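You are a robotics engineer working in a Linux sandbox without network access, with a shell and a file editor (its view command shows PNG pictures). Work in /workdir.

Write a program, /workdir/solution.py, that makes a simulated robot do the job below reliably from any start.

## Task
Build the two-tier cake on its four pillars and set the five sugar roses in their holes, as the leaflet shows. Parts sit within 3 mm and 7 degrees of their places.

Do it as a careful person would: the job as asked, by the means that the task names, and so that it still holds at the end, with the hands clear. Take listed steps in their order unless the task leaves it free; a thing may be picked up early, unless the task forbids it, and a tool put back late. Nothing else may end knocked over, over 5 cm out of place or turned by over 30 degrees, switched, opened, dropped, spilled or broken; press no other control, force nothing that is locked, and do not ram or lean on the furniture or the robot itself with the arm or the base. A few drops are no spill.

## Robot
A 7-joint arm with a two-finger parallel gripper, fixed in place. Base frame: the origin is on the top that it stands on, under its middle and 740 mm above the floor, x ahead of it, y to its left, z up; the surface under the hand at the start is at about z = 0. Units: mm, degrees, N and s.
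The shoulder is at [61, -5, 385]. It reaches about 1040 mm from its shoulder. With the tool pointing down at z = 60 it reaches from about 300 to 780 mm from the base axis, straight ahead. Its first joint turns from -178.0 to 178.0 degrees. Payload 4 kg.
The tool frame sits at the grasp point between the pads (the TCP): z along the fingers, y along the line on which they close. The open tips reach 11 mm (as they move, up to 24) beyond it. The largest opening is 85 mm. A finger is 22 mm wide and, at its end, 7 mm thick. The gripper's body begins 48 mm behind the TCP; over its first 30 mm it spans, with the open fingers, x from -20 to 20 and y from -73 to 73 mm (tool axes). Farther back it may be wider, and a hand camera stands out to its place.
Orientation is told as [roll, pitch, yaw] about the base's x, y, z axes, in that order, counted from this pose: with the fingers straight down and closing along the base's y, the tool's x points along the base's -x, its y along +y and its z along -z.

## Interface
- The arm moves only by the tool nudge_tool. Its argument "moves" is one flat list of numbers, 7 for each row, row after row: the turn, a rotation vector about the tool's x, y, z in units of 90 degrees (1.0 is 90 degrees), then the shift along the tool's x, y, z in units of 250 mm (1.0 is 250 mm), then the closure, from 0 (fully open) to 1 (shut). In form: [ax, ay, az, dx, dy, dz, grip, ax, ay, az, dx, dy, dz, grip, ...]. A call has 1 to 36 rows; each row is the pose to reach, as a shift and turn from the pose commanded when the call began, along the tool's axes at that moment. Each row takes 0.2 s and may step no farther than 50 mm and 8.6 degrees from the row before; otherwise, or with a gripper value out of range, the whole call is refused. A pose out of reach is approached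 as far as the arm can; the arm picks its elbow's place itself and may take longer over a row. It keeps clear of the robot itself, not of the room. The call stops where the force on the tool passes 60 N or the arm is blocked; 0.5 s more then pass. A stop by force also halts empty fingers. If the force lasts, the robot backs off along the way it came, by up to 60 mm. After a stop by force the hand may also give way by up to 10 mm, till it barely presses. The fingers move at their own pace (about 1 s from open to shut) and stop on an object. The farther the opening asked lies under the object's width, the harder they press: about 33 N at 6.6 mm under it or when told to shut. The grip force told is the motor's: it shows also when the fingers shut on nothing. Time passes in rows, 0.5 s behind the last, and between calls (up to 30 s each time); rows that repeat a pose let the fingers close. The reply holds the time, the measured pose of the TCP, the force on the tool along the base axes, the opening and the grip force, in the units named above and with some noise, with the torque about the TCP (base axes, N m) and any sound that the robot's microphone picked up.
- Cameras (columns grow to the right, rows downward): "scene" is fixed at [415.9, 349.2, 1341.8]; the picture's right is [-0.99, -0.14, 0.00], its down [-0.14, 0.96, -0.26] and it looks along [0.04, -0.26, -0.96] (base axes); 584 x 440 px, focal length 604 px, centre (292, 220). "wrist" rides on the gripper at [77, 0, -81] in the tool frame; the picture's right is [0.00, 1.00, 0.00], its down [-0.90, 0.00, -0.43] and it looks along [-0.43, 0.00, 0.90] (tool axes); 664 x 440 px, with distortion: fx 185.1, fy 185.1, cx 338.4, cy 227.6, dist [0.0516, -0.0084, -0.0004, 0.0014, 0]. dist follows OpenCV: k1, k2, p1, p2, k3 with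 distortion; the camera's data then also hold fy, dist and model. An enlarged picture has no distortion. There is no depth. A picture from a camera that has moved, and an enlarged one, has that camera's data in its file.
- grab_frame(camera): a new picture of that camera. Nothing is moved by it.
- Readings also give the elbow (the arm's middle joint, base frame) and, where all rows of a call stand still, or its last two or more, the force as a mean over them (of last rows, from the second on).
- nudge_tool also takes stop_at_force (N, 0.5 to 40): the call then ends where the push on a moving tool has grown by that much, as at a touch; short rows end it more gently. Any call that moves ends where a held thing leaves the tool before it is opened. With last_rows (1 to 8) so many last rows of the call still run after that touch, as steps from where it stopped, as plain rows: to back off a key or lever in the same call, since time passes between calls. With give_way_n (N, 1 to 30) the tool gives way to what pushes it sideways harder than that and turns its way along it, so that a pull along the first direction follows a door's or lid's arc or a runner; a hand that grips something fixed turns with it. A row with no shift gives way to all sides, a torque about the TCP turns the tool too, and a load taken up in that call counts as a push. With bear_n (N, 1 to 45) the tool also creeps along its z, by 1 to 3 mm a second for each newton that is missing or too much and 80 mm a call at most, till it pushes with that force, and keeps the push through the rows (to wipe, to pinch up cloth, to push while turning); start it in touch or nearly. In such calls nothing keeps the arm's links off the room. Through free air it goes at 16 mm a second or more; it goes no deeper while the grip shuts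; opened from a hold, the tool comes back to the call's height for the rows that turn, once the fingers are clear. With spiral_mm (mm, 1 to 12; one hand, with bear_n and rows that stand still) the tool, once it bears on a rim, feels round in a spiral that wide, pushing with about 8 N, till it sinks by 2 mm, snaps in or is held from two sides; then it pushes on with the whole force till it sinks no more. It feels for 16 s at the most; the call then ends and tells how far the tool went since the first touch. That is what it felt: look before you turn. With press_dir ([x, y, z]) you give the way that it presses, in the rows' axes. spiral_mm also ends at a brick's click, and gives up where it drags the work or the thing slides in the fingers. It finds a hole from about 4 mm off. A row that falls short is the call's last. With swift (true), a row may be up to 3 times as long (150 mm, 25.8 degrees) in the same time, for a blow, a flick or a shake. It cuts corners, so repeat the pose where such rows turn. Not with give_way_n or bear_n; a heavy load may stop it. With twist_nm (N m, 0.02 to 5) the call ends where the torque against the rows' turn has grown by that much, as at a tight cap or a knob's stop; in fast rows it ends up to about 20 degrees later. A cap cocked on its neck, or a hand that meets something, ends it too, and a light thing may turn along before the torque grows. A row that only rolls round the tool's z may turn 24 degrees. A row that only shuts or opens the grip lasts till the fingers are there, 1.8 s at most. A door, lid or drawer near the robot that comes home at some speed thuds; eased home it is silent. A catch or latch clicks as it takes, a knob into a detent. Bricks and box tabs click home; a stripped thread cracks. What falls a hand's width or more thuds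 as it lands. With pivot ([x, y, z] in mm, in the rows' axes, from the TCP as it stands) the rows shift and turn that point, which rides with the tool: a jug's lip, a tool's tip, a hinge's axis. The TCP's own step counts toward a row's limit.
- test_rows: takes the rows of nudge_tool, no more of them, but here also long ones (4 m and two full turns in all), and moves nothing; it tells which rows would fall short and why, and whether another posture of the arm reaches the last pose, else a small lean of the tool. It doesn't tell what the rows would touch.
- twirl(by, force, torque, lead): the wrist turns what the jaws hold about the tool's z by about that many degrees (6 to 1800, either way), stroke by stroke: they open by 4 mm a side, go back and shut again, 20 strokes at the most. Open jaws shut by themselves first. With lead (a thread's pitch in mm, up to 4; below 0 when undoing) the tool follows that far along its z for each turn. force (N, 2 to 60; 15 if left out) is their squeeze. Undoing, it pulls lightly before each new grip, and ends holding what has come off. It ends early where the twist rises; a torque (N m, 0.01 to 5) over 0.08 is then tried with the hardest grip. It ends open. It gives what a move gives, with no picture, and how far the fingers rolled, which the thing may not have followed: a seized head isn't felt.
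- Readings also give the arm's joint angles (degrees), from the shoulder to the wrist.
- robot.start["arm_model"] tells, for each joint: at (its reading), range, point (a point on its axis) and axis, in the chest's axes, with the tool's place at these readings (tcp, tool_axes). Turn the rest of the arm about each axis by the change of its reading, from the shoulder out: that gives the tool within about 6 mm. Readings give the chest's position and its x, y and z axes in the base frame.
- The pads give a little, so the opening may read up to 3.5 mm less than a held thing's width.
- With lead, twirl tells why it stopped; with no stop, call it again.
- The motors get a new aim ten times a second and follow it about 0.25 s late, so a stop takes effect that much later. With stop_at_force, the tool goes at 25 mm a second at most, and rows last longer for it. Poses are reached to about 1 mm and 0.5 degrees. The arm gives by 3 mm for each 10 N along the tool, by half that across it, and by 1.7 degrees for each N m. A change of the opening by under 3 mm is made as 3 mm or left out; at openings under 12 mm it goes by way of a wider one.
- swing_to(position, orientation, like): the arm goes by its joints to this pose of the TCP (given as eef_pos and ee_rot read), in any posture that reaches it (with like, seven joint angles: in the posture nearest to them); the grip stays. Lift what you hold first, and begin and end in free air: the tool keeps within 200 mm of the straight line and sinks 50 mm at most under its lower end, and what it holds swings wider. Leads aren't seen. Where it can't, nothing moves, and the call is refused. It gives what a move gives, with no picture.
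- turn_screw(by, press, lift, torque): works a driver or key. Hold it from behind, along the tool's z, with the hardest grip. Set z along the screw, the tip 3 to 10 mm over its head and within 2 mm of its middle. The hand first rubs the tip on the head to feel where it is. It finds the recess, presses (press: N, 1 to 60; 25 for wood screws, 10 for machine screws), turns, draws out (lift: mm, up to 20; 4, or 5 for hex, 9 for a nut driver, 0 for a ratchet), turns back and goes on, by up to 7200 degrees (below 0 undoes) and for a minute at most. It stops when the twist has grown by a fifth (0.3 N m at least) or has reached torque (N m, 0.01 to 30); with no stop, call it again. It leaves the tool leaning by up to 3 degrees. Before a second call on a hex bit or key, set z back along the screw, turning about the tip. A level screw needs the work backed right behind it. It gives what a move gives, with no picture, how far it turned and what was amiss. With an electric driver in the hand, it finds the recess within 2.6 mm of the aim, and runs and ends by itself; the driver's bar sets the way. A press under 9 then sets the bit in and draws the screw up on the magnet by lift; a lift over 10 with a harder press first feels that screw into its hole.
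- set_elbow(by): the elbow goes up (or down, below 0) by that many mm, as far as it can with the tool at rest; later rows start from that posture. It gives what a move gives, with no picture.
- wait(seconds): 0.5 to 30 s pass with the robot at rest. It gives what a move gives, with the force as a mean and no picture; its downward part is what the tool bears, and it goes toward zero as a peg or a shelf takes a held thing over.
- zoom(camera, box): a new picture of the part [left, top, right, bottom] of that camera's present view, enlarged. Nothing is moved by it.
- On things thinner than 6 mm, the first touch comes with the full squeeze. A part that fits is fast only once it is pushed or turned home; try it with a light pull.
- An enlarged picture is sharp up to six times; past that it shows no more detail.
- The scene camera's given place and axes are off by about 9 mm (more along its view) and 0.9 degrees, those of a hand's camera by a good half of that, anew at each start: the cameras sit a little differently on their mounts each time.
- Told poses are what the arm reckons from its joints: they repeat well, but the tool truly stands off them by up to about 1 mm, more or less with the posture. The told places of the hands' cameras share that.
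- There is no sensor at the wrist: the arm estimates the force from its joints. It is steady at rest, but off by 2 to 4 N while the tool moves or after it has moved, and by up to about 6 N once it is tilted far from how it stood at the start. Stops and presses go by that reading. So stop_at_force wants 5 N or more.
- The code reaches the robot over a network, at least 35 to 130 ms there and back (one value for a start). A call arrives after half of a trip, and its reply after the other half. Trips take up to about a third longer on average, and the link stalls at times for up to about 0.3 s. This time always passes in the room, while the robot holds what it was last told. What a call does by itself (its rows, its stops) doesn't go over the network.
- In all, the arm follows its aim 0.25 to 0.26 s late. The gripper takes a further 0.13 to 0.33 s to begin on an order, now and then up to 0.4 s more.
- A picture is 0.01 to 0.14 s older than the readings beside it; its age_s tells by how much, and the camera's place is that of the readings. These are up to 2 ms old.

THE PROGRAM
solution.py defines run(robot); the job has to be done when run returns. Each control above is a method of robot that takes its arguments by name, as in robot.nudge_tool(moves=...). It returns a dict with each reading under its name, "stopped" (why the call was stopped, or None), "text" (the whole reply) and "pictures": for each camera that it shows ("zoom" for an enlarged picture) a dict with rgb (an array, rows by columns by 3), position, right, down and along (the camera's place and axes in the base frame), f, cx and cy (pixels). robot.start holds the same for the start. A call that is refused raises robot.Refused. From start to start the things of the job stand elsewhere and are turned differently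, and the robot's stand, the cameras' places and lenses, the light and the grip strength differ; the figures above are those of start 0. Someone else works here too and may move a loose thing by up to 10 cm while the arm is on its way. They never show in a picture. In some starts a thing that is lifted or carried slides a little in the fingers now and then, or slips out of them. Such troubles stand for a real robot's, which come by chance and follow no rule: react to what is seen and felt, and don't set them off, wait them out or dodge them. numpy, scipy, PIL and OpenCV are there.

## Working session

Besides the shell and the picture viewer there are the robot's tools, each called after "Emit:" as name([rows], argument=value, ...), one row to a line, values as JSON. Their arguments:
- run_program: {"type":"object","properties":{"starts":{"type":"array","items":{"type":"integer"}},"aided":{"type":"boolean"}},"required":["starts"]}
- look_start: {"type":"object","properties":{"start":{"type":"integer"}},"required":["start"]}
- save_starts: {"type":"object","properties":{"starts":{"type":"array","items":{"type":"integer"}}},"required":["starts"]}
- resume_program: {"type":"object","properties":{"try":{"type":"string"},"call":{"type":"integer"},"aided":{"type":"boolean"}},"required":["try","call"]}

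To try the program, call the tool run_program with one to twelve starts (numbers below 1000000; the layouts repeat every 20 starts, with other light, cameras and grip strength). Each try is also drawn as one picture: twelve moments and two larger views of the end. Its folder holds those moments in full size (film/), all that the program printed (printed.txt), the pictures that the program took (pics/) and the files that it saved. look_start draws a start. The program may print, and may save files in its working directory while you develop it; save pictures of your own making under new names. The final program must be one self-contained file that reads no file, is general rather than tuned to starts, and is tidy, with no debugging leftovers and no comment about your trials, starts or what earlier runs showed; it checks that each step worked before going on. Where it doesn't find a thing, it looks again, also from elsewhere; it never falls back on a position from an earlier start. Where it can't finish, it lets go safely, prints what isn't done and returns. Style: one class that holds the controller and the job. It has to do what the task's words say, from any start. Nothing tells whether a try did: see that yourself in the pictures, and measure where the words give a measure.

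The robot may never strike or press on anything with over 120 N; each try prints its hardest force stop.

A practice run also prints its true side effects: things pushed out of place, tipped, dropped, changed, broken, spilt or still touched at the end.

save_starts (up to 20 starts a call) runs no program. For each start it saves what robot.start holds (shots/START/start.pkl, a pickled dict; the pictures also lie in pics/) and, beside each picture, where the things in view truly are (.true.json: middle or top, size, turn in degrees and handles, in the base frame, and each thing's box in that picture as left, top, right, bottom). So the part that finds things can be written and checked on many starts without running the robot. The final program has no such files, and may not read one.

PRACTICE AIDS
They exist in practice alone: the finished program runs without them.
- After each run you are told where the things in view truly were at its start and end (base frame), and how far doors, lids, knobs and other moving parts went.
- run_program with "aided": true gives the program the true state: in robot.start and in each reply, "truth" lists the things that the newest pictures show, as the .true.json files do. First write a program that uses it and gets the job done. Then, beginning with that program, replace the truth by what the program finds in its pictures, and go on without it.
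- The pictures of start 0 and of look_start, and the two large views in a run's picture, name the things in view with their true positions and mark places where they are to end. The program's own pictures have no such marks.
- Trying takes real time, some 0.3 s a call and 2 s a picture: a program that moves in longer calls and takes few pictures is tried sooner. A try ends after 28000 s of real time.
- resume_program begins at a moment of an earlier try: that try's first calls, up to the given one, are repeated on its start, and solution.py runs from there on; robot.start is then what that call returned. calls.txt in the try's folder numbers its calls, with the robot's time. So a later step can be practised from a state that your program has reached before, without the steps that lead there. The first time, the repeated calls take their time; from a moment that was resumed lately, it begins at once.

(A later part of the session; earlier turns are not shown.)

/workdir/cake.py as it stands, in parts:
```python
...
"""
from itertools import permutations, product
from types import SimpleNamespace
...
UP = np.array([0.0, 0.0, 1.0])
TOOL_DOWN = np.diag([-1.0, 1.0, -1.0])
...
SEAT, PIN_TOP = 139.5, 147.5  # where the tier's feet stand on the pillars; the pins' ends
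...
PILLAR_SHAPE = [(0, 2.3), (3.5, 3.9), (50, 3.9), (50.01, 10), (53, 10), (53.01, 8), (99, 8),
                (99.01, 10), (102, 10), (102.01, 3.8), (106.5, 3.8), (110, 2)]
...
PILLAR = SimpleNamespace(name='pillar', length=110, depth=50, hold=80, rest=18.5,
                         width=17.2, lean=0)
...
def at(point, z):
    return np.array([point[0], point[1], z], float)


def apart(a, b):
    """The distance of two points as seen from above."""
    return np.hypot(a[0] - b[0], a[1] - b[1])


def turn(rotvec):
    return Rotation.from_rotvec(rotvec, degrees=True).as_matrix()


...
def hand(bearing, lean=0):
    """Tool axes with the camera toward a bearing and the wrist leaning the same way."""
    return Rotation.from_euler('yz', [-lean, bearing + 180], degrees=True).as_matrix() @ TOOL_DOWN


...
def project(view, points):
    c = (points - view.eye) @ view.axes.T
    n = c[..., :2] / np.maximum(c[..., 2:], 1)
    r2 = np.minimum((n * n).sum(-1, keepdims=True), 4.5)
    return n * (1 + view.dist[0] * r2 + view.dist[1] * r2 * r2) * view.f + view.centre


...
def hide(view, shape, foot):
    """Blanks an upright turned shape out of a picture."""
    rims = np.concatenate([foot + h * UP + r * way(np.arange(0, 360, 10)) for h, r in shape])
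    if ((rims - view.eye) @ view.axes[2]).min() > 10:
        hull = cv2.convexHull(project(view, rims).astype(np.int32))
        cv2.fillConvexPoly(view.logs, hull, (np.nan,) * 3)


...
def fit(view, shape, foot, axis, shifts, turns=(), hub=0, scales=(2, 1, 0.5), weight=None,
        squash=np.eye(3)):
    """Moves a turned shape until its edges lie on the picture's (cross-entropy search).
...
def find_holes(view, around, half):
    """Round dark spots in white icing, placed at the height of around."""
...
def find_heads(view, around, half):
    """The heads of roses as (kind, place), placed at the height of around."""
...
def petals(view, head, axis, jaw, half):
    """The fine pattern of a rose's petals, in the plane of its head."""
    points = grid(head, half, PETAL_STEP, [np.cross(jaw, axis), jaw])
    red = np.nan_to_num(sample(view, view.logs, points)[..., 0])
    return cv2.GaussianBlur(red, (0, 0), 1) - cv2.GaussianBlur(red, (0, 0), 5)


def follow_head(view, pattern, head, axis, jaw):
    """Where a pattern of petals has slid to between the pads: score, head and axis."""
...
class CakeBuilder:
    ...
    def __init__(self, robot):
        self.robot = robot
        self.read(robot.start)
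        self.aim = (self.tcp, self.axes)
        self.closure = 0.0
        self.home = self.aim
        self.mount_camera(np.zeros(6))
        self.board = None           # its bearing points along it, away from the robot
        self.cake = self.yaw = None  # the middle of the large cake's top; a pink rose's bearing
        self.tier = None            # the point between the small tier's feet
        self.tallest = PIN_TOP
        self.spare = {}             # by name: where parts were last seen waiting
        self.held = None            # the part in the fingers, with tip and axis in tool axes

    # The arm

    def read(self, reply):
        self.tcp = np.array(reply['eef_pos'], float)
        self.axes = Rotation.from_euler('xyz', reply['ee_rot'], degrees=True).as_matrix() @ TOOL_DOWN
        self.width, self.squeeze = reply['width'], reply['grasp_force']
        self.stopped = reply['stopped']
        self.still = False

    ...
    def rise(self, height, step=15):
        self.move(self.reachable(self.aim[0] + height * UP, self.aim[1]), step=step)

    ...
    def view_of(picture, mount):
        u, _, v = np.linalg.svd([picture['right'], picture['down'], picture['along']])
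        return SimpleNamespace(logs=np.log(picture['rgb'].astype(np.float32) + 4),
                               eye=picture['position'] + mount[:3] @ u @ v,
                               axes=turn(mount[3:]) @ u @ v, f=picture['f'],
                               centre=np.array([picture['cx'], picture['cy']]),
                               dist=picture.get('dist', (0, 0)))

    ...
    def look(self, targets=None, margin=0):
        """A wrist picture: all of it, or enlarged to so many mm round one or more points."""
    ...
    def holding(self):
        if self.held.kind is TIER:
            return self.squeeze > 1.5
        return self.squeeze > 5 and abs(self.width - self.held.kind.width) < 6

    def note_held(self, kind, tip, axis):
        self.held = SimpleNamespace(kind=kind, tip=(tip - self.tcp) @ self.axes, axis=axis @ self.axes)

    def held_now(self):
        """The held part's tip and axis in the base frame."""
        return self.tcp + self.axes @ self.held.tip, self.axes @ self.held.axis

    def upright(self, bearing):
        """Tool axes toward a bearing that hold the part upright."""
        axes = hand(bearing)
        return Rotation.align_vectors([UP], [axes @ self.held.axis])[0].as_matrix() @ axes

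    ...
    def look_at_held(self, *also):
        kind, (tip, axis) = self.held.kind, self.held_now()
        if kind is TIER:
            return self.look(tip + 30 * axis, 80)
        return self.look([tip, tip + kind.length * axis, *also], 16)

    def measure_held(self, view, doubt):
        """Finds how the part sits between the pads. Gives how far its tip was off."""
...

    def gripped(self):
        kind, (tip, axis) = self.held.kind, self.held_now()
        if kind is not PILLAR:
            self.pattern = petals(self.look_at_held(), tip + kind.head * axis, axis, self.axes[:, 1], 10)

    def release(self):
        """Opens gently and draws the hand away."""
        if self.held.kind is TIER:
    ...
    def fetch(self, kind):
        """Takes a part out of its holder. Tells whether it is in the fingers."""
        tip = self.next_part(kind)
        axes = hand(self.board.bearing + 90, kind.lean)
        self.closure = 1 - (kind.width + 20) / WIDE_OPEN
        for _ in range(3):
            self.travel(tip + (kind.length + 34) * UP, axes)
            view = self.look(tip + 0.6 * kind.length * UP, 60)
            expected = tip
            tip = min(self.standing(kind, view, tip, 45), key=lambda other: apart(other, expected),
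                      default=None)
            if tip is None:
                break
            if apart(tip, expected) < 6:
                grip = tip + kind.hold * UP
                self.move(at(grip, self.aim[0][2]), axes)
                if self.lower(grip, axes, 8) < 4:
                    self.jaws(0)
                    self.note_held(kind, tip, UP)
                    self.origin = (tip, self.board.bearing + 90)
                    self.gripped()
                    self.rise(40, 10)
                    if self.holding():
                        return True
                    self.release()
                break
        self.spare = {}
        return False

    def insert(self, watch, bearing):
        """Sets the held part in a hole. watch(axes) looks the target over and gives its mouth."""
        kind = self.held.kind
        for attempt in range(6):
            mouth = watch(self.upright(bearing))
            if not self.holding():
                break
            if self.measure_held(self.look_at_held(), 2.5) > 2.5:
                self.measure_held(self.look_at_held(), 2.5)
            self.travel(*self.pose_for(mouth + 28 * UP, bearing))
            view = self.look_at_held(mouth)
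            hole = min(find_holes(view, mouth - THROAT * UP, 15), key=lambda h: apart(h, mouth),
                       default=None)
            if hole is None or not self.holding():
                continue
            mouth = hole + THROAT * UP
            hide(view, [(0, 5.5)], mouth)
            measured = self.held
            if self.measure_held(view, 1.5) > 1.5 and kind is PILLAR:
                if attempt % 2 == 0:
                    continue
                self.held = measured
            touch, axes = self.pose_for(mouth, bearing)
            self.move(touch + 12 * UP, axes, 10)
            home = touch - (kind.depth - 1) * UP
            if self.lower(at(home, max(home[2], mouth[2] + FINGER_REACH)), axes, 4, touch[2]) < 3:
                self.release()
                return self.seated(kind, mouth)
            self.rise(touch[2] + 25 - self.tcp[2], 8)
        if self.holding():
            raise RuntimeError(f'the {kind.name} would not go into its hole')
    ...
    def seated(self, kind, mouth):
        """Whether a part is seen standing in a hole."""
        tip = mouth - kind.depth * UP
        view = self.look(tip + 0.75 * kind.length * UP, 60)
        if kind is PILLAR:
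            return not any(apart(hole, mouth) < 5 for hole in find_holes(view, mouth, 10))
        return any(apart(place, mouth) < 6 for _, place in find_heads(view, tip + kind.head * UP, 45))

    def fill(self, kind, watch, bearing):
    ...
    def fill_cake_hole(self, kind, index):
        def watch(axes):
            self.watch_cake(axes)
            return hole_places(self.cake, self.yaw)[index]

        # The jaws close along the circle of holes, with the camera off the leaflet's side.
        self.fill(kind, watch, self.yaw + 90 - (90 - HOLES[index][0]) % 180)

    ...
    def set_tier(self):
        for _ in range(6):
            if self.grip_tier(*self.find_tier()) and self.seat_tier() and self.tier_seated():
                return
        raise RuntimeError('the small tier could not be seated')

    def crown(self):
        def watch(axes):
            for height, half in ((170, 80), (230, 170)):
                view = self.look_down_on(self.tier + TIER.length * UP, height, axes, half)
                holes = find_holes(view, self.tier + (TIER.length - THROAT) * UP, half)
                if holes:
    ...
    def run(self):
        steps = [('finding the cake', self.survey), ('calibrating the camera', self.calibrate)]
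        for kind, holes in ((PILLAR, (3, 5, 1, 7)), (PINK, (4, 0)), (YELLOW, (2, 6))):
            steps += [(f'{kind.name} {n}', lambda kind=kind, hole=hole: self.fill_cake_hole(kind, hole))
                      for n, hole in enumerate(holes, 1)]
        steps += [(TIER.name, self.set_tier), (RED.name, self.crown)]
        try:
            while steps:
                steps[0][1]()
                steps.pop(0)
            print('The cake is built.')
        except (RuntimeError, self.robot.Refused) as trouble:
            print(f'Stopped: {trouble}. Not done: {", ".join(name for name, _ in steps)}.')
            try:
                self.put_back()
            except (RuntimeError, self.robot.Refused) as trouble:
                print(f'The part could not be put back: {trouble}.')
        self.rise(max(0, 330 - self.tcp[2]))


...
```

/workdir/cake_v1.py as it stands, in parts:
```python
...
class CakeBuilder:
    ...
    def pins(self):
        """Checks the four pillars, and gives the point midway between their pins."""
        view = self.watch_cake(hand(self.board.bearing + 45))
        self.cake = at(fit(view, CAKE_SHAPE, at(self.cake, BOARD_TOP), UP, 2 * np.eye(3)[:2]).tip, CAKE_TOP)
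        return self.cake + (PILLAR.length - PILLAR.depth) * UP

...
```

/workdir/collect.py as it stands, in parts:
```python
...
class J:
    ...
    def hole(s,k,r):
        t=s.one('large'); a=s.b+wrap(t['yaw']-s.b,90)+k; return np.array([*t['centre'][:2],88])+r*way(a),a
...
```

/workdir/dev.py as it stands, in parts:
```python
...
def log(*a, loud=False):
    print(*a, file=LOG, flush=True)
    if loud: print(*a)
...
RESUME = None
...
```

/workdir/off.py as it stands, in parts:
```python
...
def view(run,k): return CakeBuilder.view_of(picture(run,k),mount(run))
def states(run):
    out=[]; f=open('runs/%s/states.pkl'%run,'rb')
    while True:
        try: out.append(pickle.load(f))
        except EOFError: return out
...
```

```bash
cd /workdir; cat dev.py; cat mk.sh; cat off.py; ls runs | tail -5; nproc
```

```text
# ---- development wrapper
import traceback, pickle
LOUD = False
STATES = open('states.pkl', 'wb')
np.set_printoptions(precision=1, suppress=True, linewidth=200)
LOG = open('log.txt', 'w')
def log(*a, loud=False):
    print(*a, file=LOG, flush=True)
    if loud: print(*a)
class Spy:
    def __init__(s, r):
        s.r = r; s.start = r.start; s.Refused = r.Refused; s.truth = r.start.get('truth') or []; s.t = 0; s.n = 0; s.pics = 0; s.last = {}
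    def __getattr__(s, name):
        def call(**kw):
            x = getattr(s.r, name)(**kw); s.n += 1; s.t = x.get('t', s.t)
            if x.get('pictures'):
                s.truth = x.get('truth') or []; s.pics += 1
                for t in s.truth:
                    if any(k in t['name'] for k in ('large', 'holder', 'riser', 'board')):
                        o = s.last.get(t['name'])
                        if o and (apart(o['centre'], t['centre']) > 3 or abs(wrap(o['yaw'] - t['yaw'], 90)) > 3): log('MOVED', s.n, t['name'], o['centre'], o['yaw'], t['centre'], t['yaw'], loud=True)
                        s.last[t['name']] = t
            if 'eef_pos' in x and name != 'wait': log('   ', s.n, name, s.t, x['eef_pos'], x['width'], x['grasp_force'], x['contact_force'], (x['stopped'] or '')[:60])
            if x.get('stopped'): log('STOP', s.n, s.t, x['eef_pos'], x['width'], x['grasp_force'], x['contact_force'], x['stopped'][:28], loud='asked' not in x['stopped'])
            if any(k in x.get('text', '') for k in ('thud', 'heard', 'sound')): log('SOUND', s.n, x['text'][-120:].replace('\n', ' '), loud=True)
            return x
        return call
class Dev(CakeBuilder):
    def true(s, name, X):
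        name = {'pillar': 'cake pillar', 'small tier': 'small'}.get(name, name.replace(' rose', ' sugar'))
        T = [t for t in s.robot.truth if name in t['name']]
        return min(T, key=lambda t: np.linalg.norm(t['centre'] - X)) if T else None
    def err(s, kind, tip, axis=UP):
        c = tip + axis * kind.length / 2; t = s.true(kind.name, c)
        return (c - t['centre'], t['tilt'], t['yaw']) if t else (np.zeros(3), -1, 0)
    def calibrate(s):
        super().calibrate(); log('mount', [round(float(v), 3) for v in s.mount], s.cake, s.yaw)
    def measure_held(s, view, doubt):
        st = dict(pic=s.robot.pics, tcp=s.tcp, axes=s.axes, tip=s.held.tip, axis=s.held.axis, kind=s.held.kind.name, mount=s.mount, width=s.width, truth=s.robot.truth, doubt=doubt); pickle.dump(st, STATES); STATES.flush()
        d = super().measure_held(view, doubt); tip, ax = s.held_now(); e, tilt, yaw = s.err(s.held.kind, tip, ax)
        log('held', s.robot.n, 'pic', s.robot.pics, s.held.kind.name, 'd %.1f' % d, s.held.tip, np.degrees(ax[:2]), 'err', e, tilt, s.width, loud=LOUD and (d > 2.5 or np.abs(e).max() > 2.6 or tilt > 3))
        t = s.true(s.held.kind.name, tip + ax * s.held.kind.length / 2)
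        if t:
            rel = (np.array(t['centre']) - s.tcp) @ s.axes - s.nominal
            if np.abs(rel - s.rel).max() > 2.8 or tilt > 2.5: log('SLID', s.robot.n, s.held.kind.name, rel, 'tilt', tilt, 'est err', e, loud=True); s.rel = rel
        return d
    def note_held(s, kind, tip, axis):
        if not s.held: s.nominal = (tip + axis * kind.length / 2 - s.tcp) @ s.axes; s.rel = np.zeros(3)
        super().note_held(kind, tip, axis)
    def seated(s, kind, mouth):
        ok = super().seated(kind, mouth); e, tilt, _ = s.err(kind, mouth - kind.depth * UP)
        log('seated', s.robot.n, kind.name, ok, e, tilt, loud=not ok or np.abs(e).max() > 2.5 or tilt > 3); return ok
    def fetch(s, kind):
        ok = super().fetch(kind); log('fetch', s.robot.n, kind.name, ok, s.width, loud=not ok); return ok
    def next_part(s, kind):
        n = s.robot.pics; p = super().next_part(kind); log('next', s.robot.n, kind.name, p, {k: len(v) for k, v in s.spare.items()}, loud=s.robot.pics > n + 2); return p
    def lower(s, *a):
        left = super().lower(*a); log('lower', s.robot.n, 'left %.1f' % left, s.tcp, loud=left > 2); return left
    def find_tier(s):
        foot, feet = super().find_tier(); e, tilt, yaw = s.err(TIER, foot); log('tier', s.robot.n, foot, e, tilt, loud=s.tries > 0); s.tries += 1; return foot, feet
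    tries = 0
    def sight_feet(s, foot):
        f = super().sight_feet(foot); e, tilt, yaw = s.err(TIER, foot); e = None if f is None else round(float(wrap(f - yaw - 45, 90)), 1); log('feet', s.robot.n, 'pic', s.robot.pics, 'err', e, loud=e is None or abs(e) > 2); return f
    def grip_tier(s, *a):
        ok = super().grip_tier(*a); log('grip_tier', s.robot.n, ok, s.width, s.squeeze, loud=not ok); return ok
    def cake_under(s, foot):
        ok = super().cake_under(foot); t = s.true('large', foot)
        if t: log('under', s.robot.n, 'pic', s.robot.pics, ok, (s.cake - t['centre'])[:2], '%.1f' % wrap(s.yaw - t['yaw'], 90), loud=not ok)
        if s.held: s.cake = s.cake + s.offset; s.offset = 0
        return ok
    offset = 0
    def tier_seated(s):
        ok = super().tier_seated(); a, b = s.true('large', s.cake), s.true('small tier', s.cake)
        if a and b: log('tier_seated', s.robot.n, ok, np.subtract(b['centre'], a['centre']), b['tilt'], wrap(b['yaw'] - a['yaw'], 90), loud=not ok or bool(RESUME))
        return ok
    def spot_tier(s, *a):
        p = super().spot_tier(*a); log('spot_tier', s.robot.n, 'pic', s.robot.pics, *((p.tip, '%.1f %.2f' % (tilt_of(p.axis), p.score), s.err(TIER, p.tip, p.axis)) if p else [None])); return p
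    def save(s):
        if not RESUME: pickle.dump({k: v for k, v in vars(s).items() if k != 'robot'}, open('state_%d.pkl' % s.robot.n, 'wb'))
    def fill_cake_hole(s, *a): s.save(); return super().fill_cake_hole(*a)
    def set_tier(s): s.save(); return super().set_tier()
    def crown(s): s.save(); return super().crown()
RESUME = None
def run(robot):
    if RESUME:
        d = object.__new__(Dev); vars(d).update(pickle.load(open('/workdir/runs/%s/state_%d.pkl' % RESUME[:2], 'rb'))); d.robot = Spy(robot); d.robot.n = RESUME[1]
        log('mount', [round(float(v), 3) for v in d.mount], d.cake, d.yaw)
    else: d = Dev(Spy(robot))
    try:
        if RESUME: exec(RESUME[2])
        else: d.run()
    except Exception: traceback.print_exc()
    print('t', d.robot.t, 'calls', d.robot.n, 'pics', d.robot.pics)
#!/bin/bash
# mk.sh run call 'code'
(cat cake.py dev.py; [ -n "$1" ] && python3 -c "import sys; print('RESUME = (%r, %s, %r)' % tuple(sys.argv[1:4]))" "$@") > solution.py; true
import json,re,pickle,cv2,numpy as np,mi
from cake import *
np.set_printoptions(precision=2,suppress=True,linewidth=200)
def mount(run):
    return np.array(eval(re.search(r'^mount (\[.*?\])',open('runs/%s/log.txt'%run).read(),re.M).group(1)))
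def picture(run,k):
    f=mi.pic(run,k); j=json.load(open(f[:-4]+'.json')); j['rgb']=cv2.imread(f)[...,::-1]
    for key in ('position','right','down','along'): j[key]=np.array(j[key])
    return j
def view(run,k): return CakeBuilder.view_of(picture(run,k),mount(run))
def states(run):
    out=[]; f=open('runs/%s/states.pkl'%run,'rb')
    while True:
        try: out.append(pickle.load(f))
        except EOFError: return out
def draw(v,pts,k=2,txt='',box=None):
    im=cv2.resize((np.nan_to_num(np.exp(v.logs)-4)).clip(0,255).astype(np.uint8)[...,::-1],None,fx=k,fy=k,interpolation=cv2.INTER_CUBIC)
    uv=project(v,pts)*k
    for u in uv: cv2.circle(im,(int(u[0]),int(u[1])),1,(0,220,0),-1)
    if box:
        c=((uv.min(0)+uv.max(0))/2); im=cv2.getRectSubPix(im,box,(float(c[0]),float(c[1])))
    cv2.putText(im,txt,(4,14),0,0.5,(0,255,255),1); return im
049_start69
050_start61
051_start61
052_start61
053_start61
2
```

```bash
cd /workdir; cp cake.py solution.py
```

```text
(no output)
```

Emit:
run_program(starts=[82,90,99])

```text
start 82: the program ran to its end; ended at 390 s after 300 calls; force stops 0; side effects: none; picture: runs/054_start82/film.png
truly, at the start (base frame, mm): large iced cake middle [450.0, 46.0, 50.0], turned 177.0 degrees; cake pillar middle [614.0, 112.0, 73.0], turned 177.0 degrees; cake pillar middle [612.0, 63.0, 73.0], turned 177.0 degrees; cake pillar middle [609.0, 11.0, 73.0], turned 177.0 degrees; cake pillar middle [606.0, -37.0, 73.0], turned 177.0 degrees; pink sugar rose middle [707.0, 173.0, 39.0], turned 177.0 degrees; pink sugar rose middle [698.0, 8.0, 39.0], turned 177.0 degrees; yellow sugar rose middle [704.0, 118.0, 39.0], turned 177.0 degrees; yellow sugar rose middle [696.0, -47.0, 39.0], turned 177.0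 degrees; small iced cake middle [247.0, 86.0, 74.0], turned 177.0 degrees; red sugar rose middle [701.0, 63.0, 42.0], turned 177.0 degrees; wooden pastry board middle [451.0, 76.0, 6.0], turned 177.0 degrees; pillar holder middle [610.0, 37.0, 29.0], turned 177.0 degrees; beech riser middle [247.0, 86.0, 28.0], turned 177.0 degrees
truly, at the end (base frame, mm): large iced cake middle [449.0, 46.0, 50.0], turned 176.0 degrees; pink sugar rose middle [511.0, 43.0, 88.0], turned 71.0 degrees; yellow sugar rose middle [453.0, 108.0, 88.0], turned 177.0 degrees; small iced cake middle [449.0, 45.0, 169.0], turned 176.0 degrees; red sugar rose middle [449.0, 44.0, 203.0], turned 132.0 degrees; wooden pastry board middle [451.0, 76.0, 6.0], turned 177.0 degrees; pillar holder middle [611.0, 37.0, 29.0], turned 176.0 degrees; beech riser middle [246.0, 86.0, 28.0], turned 177.0 degrees; tiered cake leaflet middle [501.0, -243.0, 133.0], turned 175.0 degrees; rose holder middle [701.0, 63.0, 25.0], turned 177.0 degrees
The cake is built.

start 90: the program ran to its end; ended at 393 s after 320 calls; force stops 0; side effects: none; picture: runs/054_start90/film.png
truly, at the start (base frame, mm): large iced cake middle [464.0, 53.0, 50.0], turned -180.0 degrees; cake pillar middle [623.0, 129.0, 73.0], turned -180.0 degrees; cake pillar middle [625.0, 80.0, 73.0], turned -180.0 degrees; cake pillar middle [624.0, 28.0, 73.0], turned -180.0 degrees; cake pillar middle [624.0, -21.0, 73.0], turned -180.0 degrees; pink sugar rose middle [713.0, 194.0, 39.0], turned -180.0 degrees; pink sugar rose middle [714.0, 29.0, 39.0], turned -180.0 degrees; yellow sugar rose middle [713.0, 139.0, 39.0], turned -180.0 degrees; yellow sugar rose middle [714.0, -26.0, 39.0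], turned -180.0 degrees; small iced cake middle [258.0, 83.0, 74.0], turned -180.0 degrees; red sugar rose middle [713.0, 84.0, 42.0], turned -180.0 degrees; tiered cake leaflet middle [507.0, -232.0, 133.0], turned -177.0 degrees
truly, at the end (base frame, mm): large iced cake middle [463.0, 54.0, 50.0], turned -180.0 degrees; pink sugar rose middle [401.0, 53.0, 88.0], turned 90.0 degrees; pink sugar rose middle [524.0, 55.0, 88.0], turned 90.0 degrees; yellow sugar rose middle [463.0, 116.0, 88.0], turned 180.0 degrees; small iced cake middle [464.0, 55.0, 169.0], turned 179.0 degrees; red sugar rose middle [464.0, 55.0, 203.0], turned 135.0 degrees; wooden pastry board middle [463.0, 83.0, 6.0], turned -180.0 degrees; pillar holder middle [623.0, 54.0, 29.0], turned -180.0 degrees; beech riser middle [258.0, 83.0, 28.0], turned -180.0 degrees; tiered cake leaflet middle [507.0, -232.0, 133.0], turned -177.0 degrees; rose holder middle [712.0, 84.0, 25.0], turned -180.0 degrees
The cake is built.

start 99: the program ran to its end; ended at 536 s after 404 calls; force stops 0; side effects: none; picture: runs/054_start99/film.png
truly, at the start (base frame, mm): large iced cake middle [368.0, 303.0, 50.0], turned -130.0 degrees; cake pillar middle [414.0, 473.0, 73.0], turned -130.0 degrees; cake pillar middle [452.0, 443.0, 73.0], turned -130.0 degrees; cake pillar middle [492.0, 409.0, 73.0], turned -130.0 degrees; cake pillar middle [529.0, 376.0, 73.0], turned -130.0 degrees; pink sugar rose middle [423.0, 584.0, 39.0], turned -130.0 degrees; pink sugar rose middle [549.0, 477.0, 39.0], turned -130.0 degrees; yellow sugar rose middle [465.0, 549.0, 39.0], turned -130.0 degrees; yellow sugar rose middle [591.0, 442.0, 39.0], turned -130.0 degrees; small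 iced cake middle [212.0, 166.0, 74.0], turned -130.0 degrees; red sugar rose middle [507.0, 513.0, 42.0], turned -130.0 degrees; tiered cake leaflet middle [604.0, 137.0, 133.0], turned -132.0 degrees; pillar holder middle [471.0, 425.0, 29.0], turned -130.0 degrees; wooden pastry board middle [345.0, 322.0, 6.0], turned -130.0 degrees; rose holder middle [507.0, 513.0, 25.0], turned -130.0 degrees; beech riser middle [212.0, 166.0, 28.0], turned -130.0 degrees
truly, at the end (base frame, mm): large iced cake middle [368.0, 301.0, 50.0], turned -129.0 degrees; pink sugar rose middle [329.0, 254.0, 88.0], turned 140.0 degrees; pink sugar rose middle [406.0, 349.0, 88.0], turned 141.0 degrees; yellow sugar rose middle [320.0, 340.0, 88.0], turned -130.0 degrees; small iced cake middle [367.0, 303.0, 169.0], turned -129.0 degrees; red sugar rose middle [367.0, 302.0, 203.0], turned -176.0 degrees; wooden pastry board middle [345.0, 322.0, 6.0], turned -130.0 degrees; pillar holder middle [473.0, 426.0, 29.0], turned -131.0 degrees; beech riser middle [212.0, 166.0, 28.0], turned -130.0 degrees; tiered cake leaflet middle [604.0, 137.0, 133.0], turned -132.0 degrees; rose holder middle [507.0, 513.0, 25.0], turned -130.0 degrees
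The cake is built.
```

View /workdir/runs/054_start99/film.png

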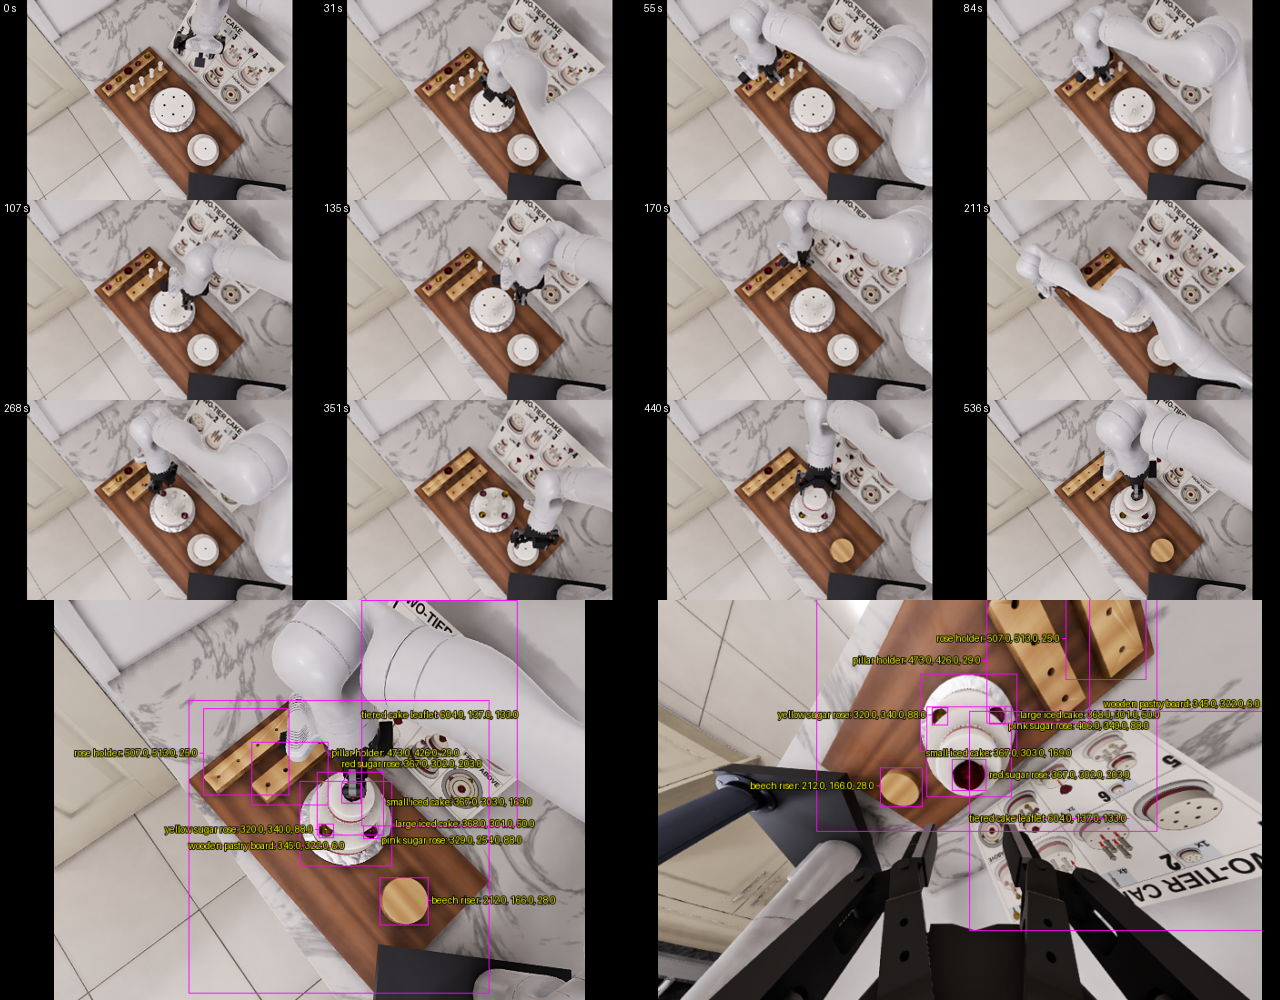

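```bash
cd /workdir; ls runs/054_start99 runs/054_start99/film; awk '{print $1,$2,$3,$4}' runs/054_start99/calls.txt | cut -c1-60 | head -20
```

```text
runs/054_start99:
calls.txt
film
film.png
pics
printed.txt
solution.py

runs/054_start99/film:
00_0s.png
01_31s.png
02_55s.png
03_84s.png
04_107s.png
05_135s.png
06_170s.png
07_211s.png
08_268s.png
09_351s.png
10_440s.png
11_536s.png
1 1.3 s nudge_tool
2 3.0 s nudge_tool
3 9.9 s swing_to
4 13.1 s nudge_tool
5 14.2 s wait
6 14.3 s grab_frame
7 14.5 s zoom
8 16.8 s nudge_tool
9 17.6 s nudge_tool
10 18.7 s wait
11 18.9 s zoom
12 19.8 s nudge_tool
13 22.8 s nudge_tool
14 23.9 s wait
15 24.0 s zoom
16 25.5 s nudge_tool
17 26.3 s nudge_tool
18 27.4 s wait
19 27.6 s zoom
20 30.7 s nudge_tool
```

```bash
cd /workdir; for f in e4.py e5.py; do echo "== $f"; cat $f; done; ls runs | grep -E '^04[5-9]'; grep -c "held.*pillar" runs/04[5-9]*/log.txt
```

```text
== e4.py
from off import *
from ds import sheet
run='049_start46'; st=[s for s in states(run) if s['kind']=='small tier'][-1]
v=view(run,59); tip=st['tcp']+st['axes']@st['tip']; axis=st['axes']@st['axis']; jaw=st['axes'][:,1]; ahead=np.cross(jaw,axis)
sq=np.eye(3)-(1-st['width']/84.5)*np.outer(jaw,jaw)
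f=fit(v,TIER_SHAPE,tip,axis,[3*ahead,3*axis,0.7*jaw],[3*jaw,0.3*ahead],41.5,(1.5,.8,.5),squash=sq)
p=outline(TIER_SHAPE,f.tip,f.axis,v.eye)[0]; p=f.tip+(p-f.tip)@sq
print(f, [(t['name'],t['centre']) for t in st['truth'] if 'iced' in t['name']])
a=draw(v,p,1.5,'',(660,660))
v=view(run,60); hide(v,[(8,66),(62,48)],f.tip); c=np.array([425.3,-25.4,12.5])
g=fit(v,CAKE_SHAPE,c,UP,2*np.eye(3)[:2]); print(g)
print(fit(v,CAKE_SHAPE,c,UP,2*np.eye(3)))
sheet([a,draw(v,outline(CAKE_SHAPE,g.tip,UP,v.eye)[0],1.5,'',(660,660))],2)
== e5.py
from off import *
import glob,sys,cake
from multiprocessing import Pool
runs=[r[5:] for r in sorted(glob.glob('runs/045_*')+glob.glob('runs/049_*')+glob.glob('runs/043_*'))]
def job(run):
    out=[]
    for st in states(run):
        if st['kind']!='pillar': continue
        b=object.__new__(CakeBuilder); b.tcp,b.axes,b.width=st['tcp'],st['axes'],st['width']
        t=min([t for t in st['truth'] if t['name']=='cake pillar'],key=lambda t:np.linalg.norm(t['centre']-b.tcp))
        b.held=SimpleNamespace(kind=PILLAR,tip=np.array([0,0,80.]),axis=np.array([0,0,-1.]))
        sc=[]; f0=cake.fit
        def spy(*a,**k):
            r=f0(*a,**k); sc.append(r.score); return r
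        cake.fit=spy; v=view(run,st['pic']); d=b.measure_held(v,2.5); cake.fit=f0
        tip,ax=b.held_now()
        out.append((run,st['pic'],st['doubt'],sc[-1],*((tip+55*ax-t['centre'])@b.axes),np.degrees(ax@b.axes[:,0]-UP@b.axes[:,0]),t['tilt'],*b.held.tip))
    return out
if __name__=='__main__':
    R=sum(Pool(2).map(job,runs),[]); pickle.dump(R,open('tmp/e5.pkl','wb'))
    A=np.array([r[2:] for r in R],float)
    for dv in (2.5,1.5):
        B=A[A[:,0]==dv]; print(dv,len(B),'score pct',np.percentile(B[:,1],[0,5,50,95]),'mean',B[:,2:6].mean(0),'std',B[:,2:6].std(0))
    for r in R:
        if r[3]<0.4 or abs(r[4])>2 or abs(r[7])>2.2: print(r[0],r[1],np.array(r[2:]).round(2))
045_start60
045_start61
045_start63
045_start65
045_start67
045_start69
045_start70
045_start72
046_start69
047_start69
048_start69
049_start46
049_start53
049_start61
049_start69
runs/045_start60/log.txt:10
runs/045_start61/log.txt:8
runs/045_start63/log.txt:8
runs/045_start65/log.txt:12
runs/045_start67/log.txt:14
runs/045_start69/log.txt:8
runs/045_start70/log.txt:8
runs/045_start72/log.txt:11
runs/049_start46/log.txt:9
runs/049_start53/log.txt:8
runs/049_start61/log.txt:8
runs/049_start69/log.txt:14
```

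```bash
cd /workdir; cat > e6.py <<'EOF'
from off import *
import glob,sys,cake
from multiprocessing import Pool
runs=[r[5:] for r in sorted(glob.glob('runs/045_*')+glob.glob('runs/049_*')+glob.glob('runs/043_*'))]
def job(run):
    out=[]
    for st in states(run):
        if st['kind']!='pillar' or st['doubt']!=1.5: continue
        tcp,axes=st['tcp'],st['axes']
        t=min([t for t in st['truth'] if t['name']=='cake pillar'],key=lambda t:np.linalg.norm(t['centre']-tcp))
        tip,axis=tcp+axes@st['tip'],axes@st['axis']; jaw=axes[:,1]; ahead=np.cross(jaw,axis)
        v=view(run,st['pic']); hide(v,[(0,5.5)],tip-28*UP)
        def weight(points):
            local=(points-tcp)@axes
            return 1.0*~((abs(local[:,1])>7)&(local[:,2]>-15))
        def top(points):
            local=(points-tcp)@axes
            return 1.0*(local[:,2]<-15)
        row=[(tip+55*axis-t['centre'])@axes]
        for w,sh,tu in ((weight,[1*ahead,2.5*axis,.3*jaw],[]),(weight,[1*ahead,2.5*axis,.3*jaw],[1*jaw]),(top,[1*ahead,2.5*axis,.3*jaw],[]),(weight,[2.5*axis],[2*jaw])):
            f=fit(v,PILLAR_SHAPE,tip,axis,sh,tu,80,(0.8,0.5,0.3),w)
            row.append([*((f.tip-tip)@axes),f.score])
        out.append((run,st['pic'],row))
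    return out
if __name__=='__main__':
    R=sum(Pool(2).map(job,runs),[]); pickle.dump(R,open('tmp/e6.pkl','wb'))
    for k in range(5):
        A=np.array([r[2][k] for r in R]); print(k,len(A)); print(np.percentile(A,[0,5,50,95,100],axis=0).T)
EOF
time python3 e6.py
```

```text
0 85
[[-1.73 -1.13  0.43  1.53  2.35]
 [-2.09 -1.28 -0.13  1.22  1.44]
 [-3.35 -2.79 -1.42 -0.42  0.01]]
1 85
[[-2.65 -1.45 -0.34  0.41  0.8 ]
 [-1.07 -0.53 -0.1   0.23  0.35]
 [-0.46 -0.36  0.27  1.08  1.6 ]
 [ 0.38  0.41  0.5   0.57  0.61]]
2 85
[[-4.1  -3.4  -0.39  0.36  0.78]
 [-1.02 -0.52 -0.08  0.25  0.3 ]
 [-1.28 -0.32  0.2   0.87  1.1 ]
 [ 0.39  0.42  0.5   0.58  0.61]]
3 85
[[-2.07 -1.28 -0.42  0.47  0.7 ]
 [-0.53 -0.4  -0.    0.34  0.39]
 [-0.92 -0.29  0.31  0.96  1.22]
 [ 0.53  0.58  0.66  0.73  0.74]]
4 85
[[-6.55 -3.11 -0.21  0.52  1.08]
 [-0.01 -0.    0.    0.    0.01]
 [-2.34 -1.32 -0.14  0.49  1.37]
 [ 0.38  0.4   0.49  0.57  0.58]]
real	0m28.202s
user	0m48.421s
sys	0m3.258s
```

```bash
cd /workdir; cat > e6.py <<'EOF'
from off import *
import glob,sys,cake
from multiprocessing import Pool
runs=[r[5:] for r in sorted(glob.glob('runs/045_*')+glob.glob('runs/049_*')+glob.glob('runs/043_*'))]
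def job(run):
    out=[]; S=states(run)
    for s0,st in zip(S,S[1:]):
        if st['kind']!='pillar' or st['doubt']!=1.5: continue
        row=[]
        for s in (s0,st):
            tcp,axes=s['tcp'],s['axes']
            t=min([t for t in s['truth'] if t['name']=='cake pillar'],key=lambda t:np.linalg.norm(t['centre']-tcp))
            tip,axis=tcp+axes@st['tip'],axes@st['axis']
            v=view(run,s['pic'])
            f=fit(v,PILLAR_SHAPE,tip,axis,axes.T*[[1],[.3],[2.5]],scales=(0.8,0.5,0.3),weight=lambda p:(p-tcp)@axes[:,2]<-15)
            row.append([*((f.tip-tcp)@axes),f.score,*((t['centre']-tcp)@axes)])
        out.append((run,st['pic'],np.subtract(row[1],row[0])))
    return out
if __name__=='__main__':
    R=sum(Pool(2).map(job,runs),[])
    A=np.array([r[2] for r in R]); print(len(A)); print(np.percentile(A,[0,5,50,95,100],axis=0).T)
    for r in R:
        if np.linalg.norm(r[2][:3])>0.7: print(r)
EOF
time python3 e6.py
```

```text
85
[[-1.63 -1.13  0.01  1.16  1.68]
 [-0.67 -0.42 -0.02  0.34  0.44]
 [-1.29 -1.08 -0.02  0.87  1.71]
 [-0.11 -0.05 -0.01  0.04  0.08]
 [-1.27 -0.6   0.01  0.73  1.17]
 [-0.95 -0.74 -0.05  0.62  1.02]
 [-1.   -0.77  0.08  0.86  1.11]]
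('043_start42', 12, array([ 0.85, -0.03, -1.11,  0.01,  0.2 , -0.61, -0.5 ]))
('043_start42', 17, array([-0.75, -0.54,  0.22, -0.02, -0.46, -0.84,  0.21]))
('043_start42', 21, array([ 1.02, -0.15, -1.16, -0.1 ,  0.25,  0.45, -0.8 ]))
('043_start42', 26, array([ 0.61, -0.43, -0.56,  0.04,  0.37, -0.86,  0.41]))
('043_start42', 30, array([-0.95, -0.12,  0.51, -0.01,  0.74, -0.46, -1.  ]))
('043_start42', 35, array([ 0.82, -0.28, -0.89,  0.01, -0.38,  0.27, -0.21]))
('043_start44', 12, array([-0.46,  0.35,  0.66, -0.01,  0.25,  0.76,  0.  ]))
('043_start44', 20, array([-1.19,  0.19,  0.42, -0.01,  0.55,  0.25, -0.38]))
('043_start44', 29, array([ 1.17, -0.18, -1.15, -0.04,  0.19,  0.26,  0.21]))
('043_start44', 34, array([-0.44,  0.21,  0.85, -0.04,  0.06, -0.2 ,  0.51]))
('043_start48', 12, array([ 0.78,  0.22, -0.21, -0.01, -0.37, -0.09,  0.2 ]))
('043_start48', 18, array([-0.58, -0.67,  0.58, -0.03,  0.32, -0.95,  0.89]))
('043_start48', 28, array([-0.79,  0.19,  0.58,  0.01, -0.7 ,  0.17,  0.1 ]))
('043_start51', 17, array([-1.63,  0.19,  1.71, -0.  ,  0.78, -0.14,  0.08]))
('043_start51', 32, array([ 0.6 ,  0.03, -0.59, -0.02, -0.46,  0.53,  0.46]))
('043_start53', 17, array([-0.43,  0.44,  0.48,  0.04, -0.03,  0.31,  0.92]))
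('043_start53', 22, array([ 1.2 , -0.22, -0.92, -0.04,  0.2 ,  0.17,  0.39]))
('045_start60', 17, array([0.25, 0.33, 0.63, 0.08, 0.52, 0.27, 0.14]))
('045_start60', 20, array([ 1.56, -0.33, -1.28, -0.09,  0.08, -0.07,  0.  ]))
('045_start60', 25, array([ 1.11, -0.13, -0.98, -0.02,  0.29,  0.28, -0.94]))
('045_start61', 12, array([ 0.93,  0.27, -0.89, -0.02,  0.29,  0.51, -0.9 ]))
('045_start63', 17, array([ 0.37, -0.36, -0.66, -0.03,  1.17, -0.23, -0.37]))
('045_start65', 12, array([ 0.79, -0.44, -1.  , -0.03, -0.15, -0.16, -0.1 ]))
('045_start65', 25, array([-1.15,  0.11,  1.52, -0.01,  0.42,  0.41, -0.3 ]))
('045_start67', 35, array([ 1.68, -0.23, -1.29, -0.11, -0.34,  0.56, -0.1 ]))
('045_start69', 12, array([ 0.93, -0.23, -0.92, -0.02, -1.27,  0.18,  0.29]))
('045_start69', 22, array([-1.16,  0.2 ,  0.88,  0.01, -0.43, -0.45,  0.9 ]))
('045_start69', 27, array([-0.8 , -0.05,  0.56, -0.01, -0.56,  1.02, -0.2 ]))
('045_start70', 12, array([ 0.23, -0.09, -0.75,  0.01, -0.12,  0.62, -0.69]))
('045_start70', 17, array([ 0.55, -0.41, -0.2 , -0.02, -0.52, -0.79, -0.61]))
('045_start70', 22, array([ 0.79, -0.22, -0.25,  0.01, -0.34, -0.35,  0.2 ]))
('045_start70', 27, array([ 0.87, -0.11, -0.63,  0.  ,  0.25,  0.33,  0.  ]))
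('045_start72', 26, array([ 1.46,  0.09, -0.9 , -0.03,  0.62,  0.35,  0.52]))
('049_start46', 12, array([ 1.1 , -0.31, -0.41,  0.04,  0.06, -0.77,  0.49]))
('049_start46', 22, array([-0.7 , -0.01,  1.06, -0.01,  0.02,  0.38, -0.26]))
('049_start53', 12, array([ 0.62,  0.21, -1.  ,  0.02, -0.15,  0.78, -0.4 ]))
('049_start53', 22, array([-0.62,  0.11,  0.72, -0.03, -0.2 , -0.64,  0.71]))
('049_start53', 27, array([-1.02, -0.13,  0.97, -0.02,  0.98,  0.24,  0.  ]))
('049_start61', 27, array([ 0.68, -0.03, -0.99, -0.02, -0.45, -0.21,  0.26]))
('049_start69', 21, array([-1.18,  0.3 ,  0.49,  0.04, -0.33,  0.52, -0.14]))
real	0m15.312s
user	0m25.259s
sys	0m2.599s
```

```bash
cd /workdir; cp cake.py cake_v2.py; python3 - <<'EOF'
s=open('cake.py').read()
def rep(a,b):
    global s
    assert s.count(a)==1,(s.count(a),a)
    s=s.replace(a,b)
rep('''        self.board = None           # its bearing points along it, away from the robot
        self.cake = self.yaw = None  # the middle of the large cake's top; a pink rose's bearing
        self.tier = None            # the point between the small tier's feet
        self.tallest = PIN_TOP
        self.spare = {}             # by name: where parts were last seen waiting
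        self.held = None            # the part in the fingers, with tip and axis in tool axes
''','''        self.board = None       # its bearing points along it, away from the robot
        self.cake = None        # the middle of the large cake's top
        self.yaw = None         # the bearing of a pink rose's hole
        self.tier = None        # the point between the small tier's feet
        self.tallest = PIN_TOP  # the height to clear on the way
        self.spare = {}         # by name: where parts were last seen waiting
        self.held = None        # the part in the fingers, with tip and axis in tool axes
        self.origin = None      # where its tip stood, and the hand's bearing there
        self.pattern = None     # its petals as they looked when it was gripped
''')
rep('''    def gripped(self):
        kind, (tip, axis) = self.held.kind, self.held_now()
        if kind is not PILLAR:
            self.pattern = petals(self.look_at_held(), tip + kind.head * axis, axis, self.axes[:, 1], 10)
''','''    def pillar_slide(self, view):
        """How far the held pillar seems shifted, by its top, which stands out against the hand."""
        tip, axis = self.held_now()
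        found = fit(view, PILLAR_SHAPE, tip, axis, [2.5 * axis, 0.3 * self.axes[:, 1]],
                    scales=(0.8, 0.5, 0.3), weight=lambda points: (points - self.tcp) @ axis > 15)
        return (found.tip - tip) @ axis
''')
rep('''                    self.gripped()
''','''                    if kind is not PILLAR:
                        self.pattern = petals(self.look_at_held(), tip + kind.head * UP, UP,
                                              self.axes[:, 1], 10)
''')
rep('''        for attempt in range(6):
            mouth = watch(self.upright(bearing))
            if not self.holding():
                break
            if self.measure_held(self.look_at_held(), 2.5) > 2.5:
                self.measure_held(self.look_at_held(), 2.5)
''','''        for _ in range(6):
            mouth = watch(self.upright(bearing))
            if not self.holding():
                break
            for _ in range(2):
                before = self.look_at_held()
                if self.measure_held(before, 2.5) < 2.5:
                    break
            slide = self.pillar_slide(before) if kind is PILLAR else None
''')
rep('''            hide(view, [(0, 5.5)], mouth)
            measured = self.held
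            if self.measure_held(view, 1.5) > 1.5 and kind is PILLAR:
                if attempt % 2 == 0:
                    continue
                self.held = measured
''','''            if kind is not PILLAR:
                self.measure_held(view, 1.5)
            elif abs(self.pillar_slide(view) - slide) > 1.2:
                continue
''')
rep('''        """Whether a part is seen standing in a hole."""
        tip = mouth - kind.depth * UP
        view = self.look(tip + 0.75 * kind.length * UP, 60)
        if kind is PILLAR:
            return not any(apart(hole, mouth) < 5 for hole in find_holes(view, mouth, 10))
        return any(apart(place, mouth) < 6 for _, place in find_heads(view, tip + kind.head * UP, 45))
''','''        """Whether a part is seen standing in a hole, from close by or else from higher up."""
        tip = mouth - kind.depth * UP
        for _ in range(2):
            view = self.look(tip + 0.75 * kind.length * UP, 60)
            if kind is PILLAR:
                if all(apart(hole, mouth) > 5 for hole in find_holes(view, mouth, 10)):
                    return True
            elif any(apart(place, mouth) < 6
                     for _, place in find_heads(view, tip + kind.head * UP, 45)):
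                return True
            self.rise(50)
        return False
''')
rep("self.rise(max(0, 330 - self.tcp[2]))","self.rise(max(0, 380 - self.tcp[2]))")
open('cake.py','w').write(s)
EOF
cat > e6.py <<'EOF'
from off import *
import glob,sys,cake
from multiprocessing import Pool
runs=[r[5:] for r in sorted(glob.glob('runs/045_*')+glob.glob('runs/049_*')+glob.glob('runs/043_*'))]
def job(run):
    out=[]; S=states(run)
    for s0,st in zip(S,S[1:]):
        if st['kind']!='pillar' or st['doubt']!=1.5: continue
        row=[]
        for s,off in ((s0,0),(st,0),(st,5),(st,-5)):
            b=object.__new__(CakeBuilder); b.tcp,b.axes=s['tcp'],s['axes']
            b.held=SimpleNamespace(kind=PILLAR,tip=st['tip']+off*st['axis'],axis=st['axis'])
            row.append(b.pillar_slide(view(run,s['pic'])))
        out.append((run,st['pic'],row[0],*np.subtract(row[1:],row[0])))
    return out
if __name__=='__main__':
    R=sum(Pool(2).map(job,runs),[])
    A=np.array([r[2:] for r in R]); print(len(A)); print(np.percentile(A,[0,5,50,95,100],axis=0).T)
EOF
time python3 e6.py; awk 'length>100' cake.py | wc -l
```

```text
85
[[-0.24 -0.12  0.    0.11  0.17]
 [-0.75 -0.52 -0.02  0.49  0.59]
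 [-6.05 -5.48 -5.02 -4.5  -4.41]
 [ 4.24  4.49  4.97  5.49  5.63]]
12
real	0m26.969s
user	0m45.939s
sys	0m3.261s
```

```bash
cd /workdir; python3 - <<'EOF'
s=open('cake.py').read()
def rep(a,b):
    global s
    assert s.count(a)==1,(s.count(a),a)
    s=s.replace(a,b)
rep('''    def pillar_slide(self, view):
        """How far the held pillar seems shifted, by its top, which stands out against the hand."""
''','''    def pillar_slid(self, view):
        """Whether the held pillar has shifted, going by its top, which shows against the hand."""
''')
rep("return (found.tip - tip) @ axis\n","return abs((found.tip - tip) @ axis) > 1.7\n")
rep('''            for _ in range(2):
                before = self.look_at_held()
                if self.measure_held(before, 2.5) < 2.5:
                    break
            slide = self.pillar_slide(before) if kind is PILLAR else None
''','''            if self.measure_held(self.look_at_held(), 2.5) > 2.5:
                self.measure_held(self.look_at_held(), 2.5)
''')
rep("elif abs(self.pillar_slide(view) - slide) > 1.2:","elif self.pillar_slid(view):")
open('cake.py','w').write(s)
s=open('dev.py').read()
rep("    def note_held(s,","    def pillar_slid(s, view):\n        r = super().pillar_slid(view); log('pillar_slid', s.robot.n, r, loud=r); return r\n    def note_held(s,")
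rep("loud=not ok or bool(RESUME))","loud=True)")
open('dev.py','w').write(s)
EOF
awk 'length>100 {print FNR": "$0}' cake.py; python3 -m pyflakes cake.py 2>&1 | head
```

```text
393:         self.axes = Rotation.from_euler('xyz', reply['ee_rot'], degrees=True).as_matrix() @ TOOL_DOWN
406:         rows = int(np.clip(np.ceil(max(np.linalg.norm(shift) / step, np.linalg.norm(spin) / 7)), 1, 36))
495:             return self.view_of(self.robot.grab_frame(camera='wrist')['pictures']['wrist'], self.mount)
497:         pixels = project(self.lens, targets + margin * np.r_[self.lens.axes[:2], -self.lens.axes[:2]])
503:         return self.view_of(self.robot.zoom(camera='wrist', box=box)['pictures']['zoom'], self.mount)
585:                     return np.r_[np.cross((holes - x[:3]) @ turn(x[3:6]).T, rays).ravel(), x[:6] / 50]
639:         self.held = SimpleNamespace(kind=kind, tip=(tip - self.tcp) @ self.axes, axis=axis @ self.axes)
671:             found = fit(view, PILLAR_SHAPE, tip, axis, shifts, turns, kind.hold, (0.8, 0.5, 0.3), weight)
677:             score, head, leaning = follow_head(view, self.pattern, tip + kind.head * axis, axis, jaw)
894:         """Carries the tier to the pillars and sets its feet on their pins. Tells whether it could."""
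936:                     self.tier = at(min(holes, key=lambda hole: apart(hole, self.tier)), self.tier[2])
948:             steps += [(f'{kind.name} {n}', lambda kind=kind, hole=hole: self.fill_cake_hole(kind, hole))
python3.13: No module named pyflakes
```

```bash
cd /workdir; python3 - <<'EOF'
s=open('cake.py').read()
def rep(a,b):
    global s
    assert s.count(a)==1,(s.count(a),a)
    s=s.replace(a,b)
rep('''        self.axes = Rotation.from_euler('xyz', reply['ee_rot'], degrees=True).as_matrix() @ TOOL_DOWN
''','''        attitude = Rotation.from_euler('xyz', reply['ee_rot'], degrees=True)
        self.axes = attitude.as_matrix() @ TOOL_DOWN
''')
rep('''        rows = int(np.clip(np.ceil(max(np.linalg.norm(shift) / step, np.linalg.norm(spin) / 7)), 1, 36))
''','''        needed = max(np.linalg.norm(shift) / step, np.linalg.norm(spin) / 7)
        rows = int(np.clip(np.ceil(needed), 1, 36))
''')
rep('''            return self.view_of(self.robot.grab_frame(camera='wrist')['pictures']['wrist'], self.mount)
''','''            reply = self.robot.grab_frame(camera='wrist')
            return self.view_of(reply['pictures']['wrist'], self.mount)
''')
rep('''        pixels = project(self.lens, targets + margin * np.r_[self.lens.axes[:2], -self.lens.axes[:2]])
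''','''        sides = margin * self.lens.axes[:2]
        pixels = project(self.lens, targets + np.r_[sides, -sides])
''')
rep('''        return self.view_of(self.robot.zoom(camera='wrist', box=box)['pictures']['zoom'], self.mount)
''','''        reply = self.robot.zoom(camera='wrist', box=box)
        return self.view_of(reply['pictures']['zoom'], self.mount)
''')
rep('''                    return np.r_[np.cross((holes - x[:3]) @ turn(x[3:6]).T, rays).ravel(), x[:6] / 50]
''','''                    off_rays = np.cross((holes - x[:3]) @ turn(x[3:6]).T, rays)
                    return np.r_[off_rays.ravel(), x[:6] / 50]
''')
rep('''        self.held = SimpleNamespace(kind=kind, tip=(tip - self.tcp) @ self.axes, axis=axis @ self.axes)
''','''        self.held = SimpleNamespace(kind=kind, tip=(tip - self.tcp) @ self.axes,
                                    axis=axis @ self.axes)
''')
rep('''            found = fit(view, PILLAR_SHAPE, tip, axis, shifts, turns, kind.hold, (0.8, 0.5, 0.3), weight)
''','''            found = fit(view, PILLAR_SHAPE, tip, axis, shifts, turns, kind.hold, (0.8, 0.5, 0.3),
                        weight)
''')
rep('''            score, head, leaning = follow_head(view, self.pattern, tip + kind.head * axis, axis, jaw)
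''','''            head = tip + kind.head * axis
            score, head, leaning = follow_head(view, self.pattern, head, axis, jaw)
''')
rep('''"""Carries the tier to the pillars and sets its feet on their pins. Tells whether it could."""''','''"""Carries the tier over and sets its feet on the pillars' pins. Tells whether it could."""''')
rep('''                    self.tier = at(min(holes, key=lambda hole: apart(hole, self.tier)), self.tier[2])
''','''                    self.tier = at(min(holes, key=lambda hole: apart(hole, self.tier)), SEAT)
''')
rep('''            steps += [(f'{kind.name} {n}', lambda kind=kind, hole=hole: self.fill_cake_hole(kind, hole))
''','''            steps += [(f'{kind.name} {n}', partial(self.fill_cake_hole, kind, hole))
''')
rep("from itertools import","from functools import partial\nfrom itertools import")
open('cake.py','w').write(s)
EOF
awk 'length>100 {print FNR": "$0}' cake.py; ./mk.sh
```

```text
(no output)
```

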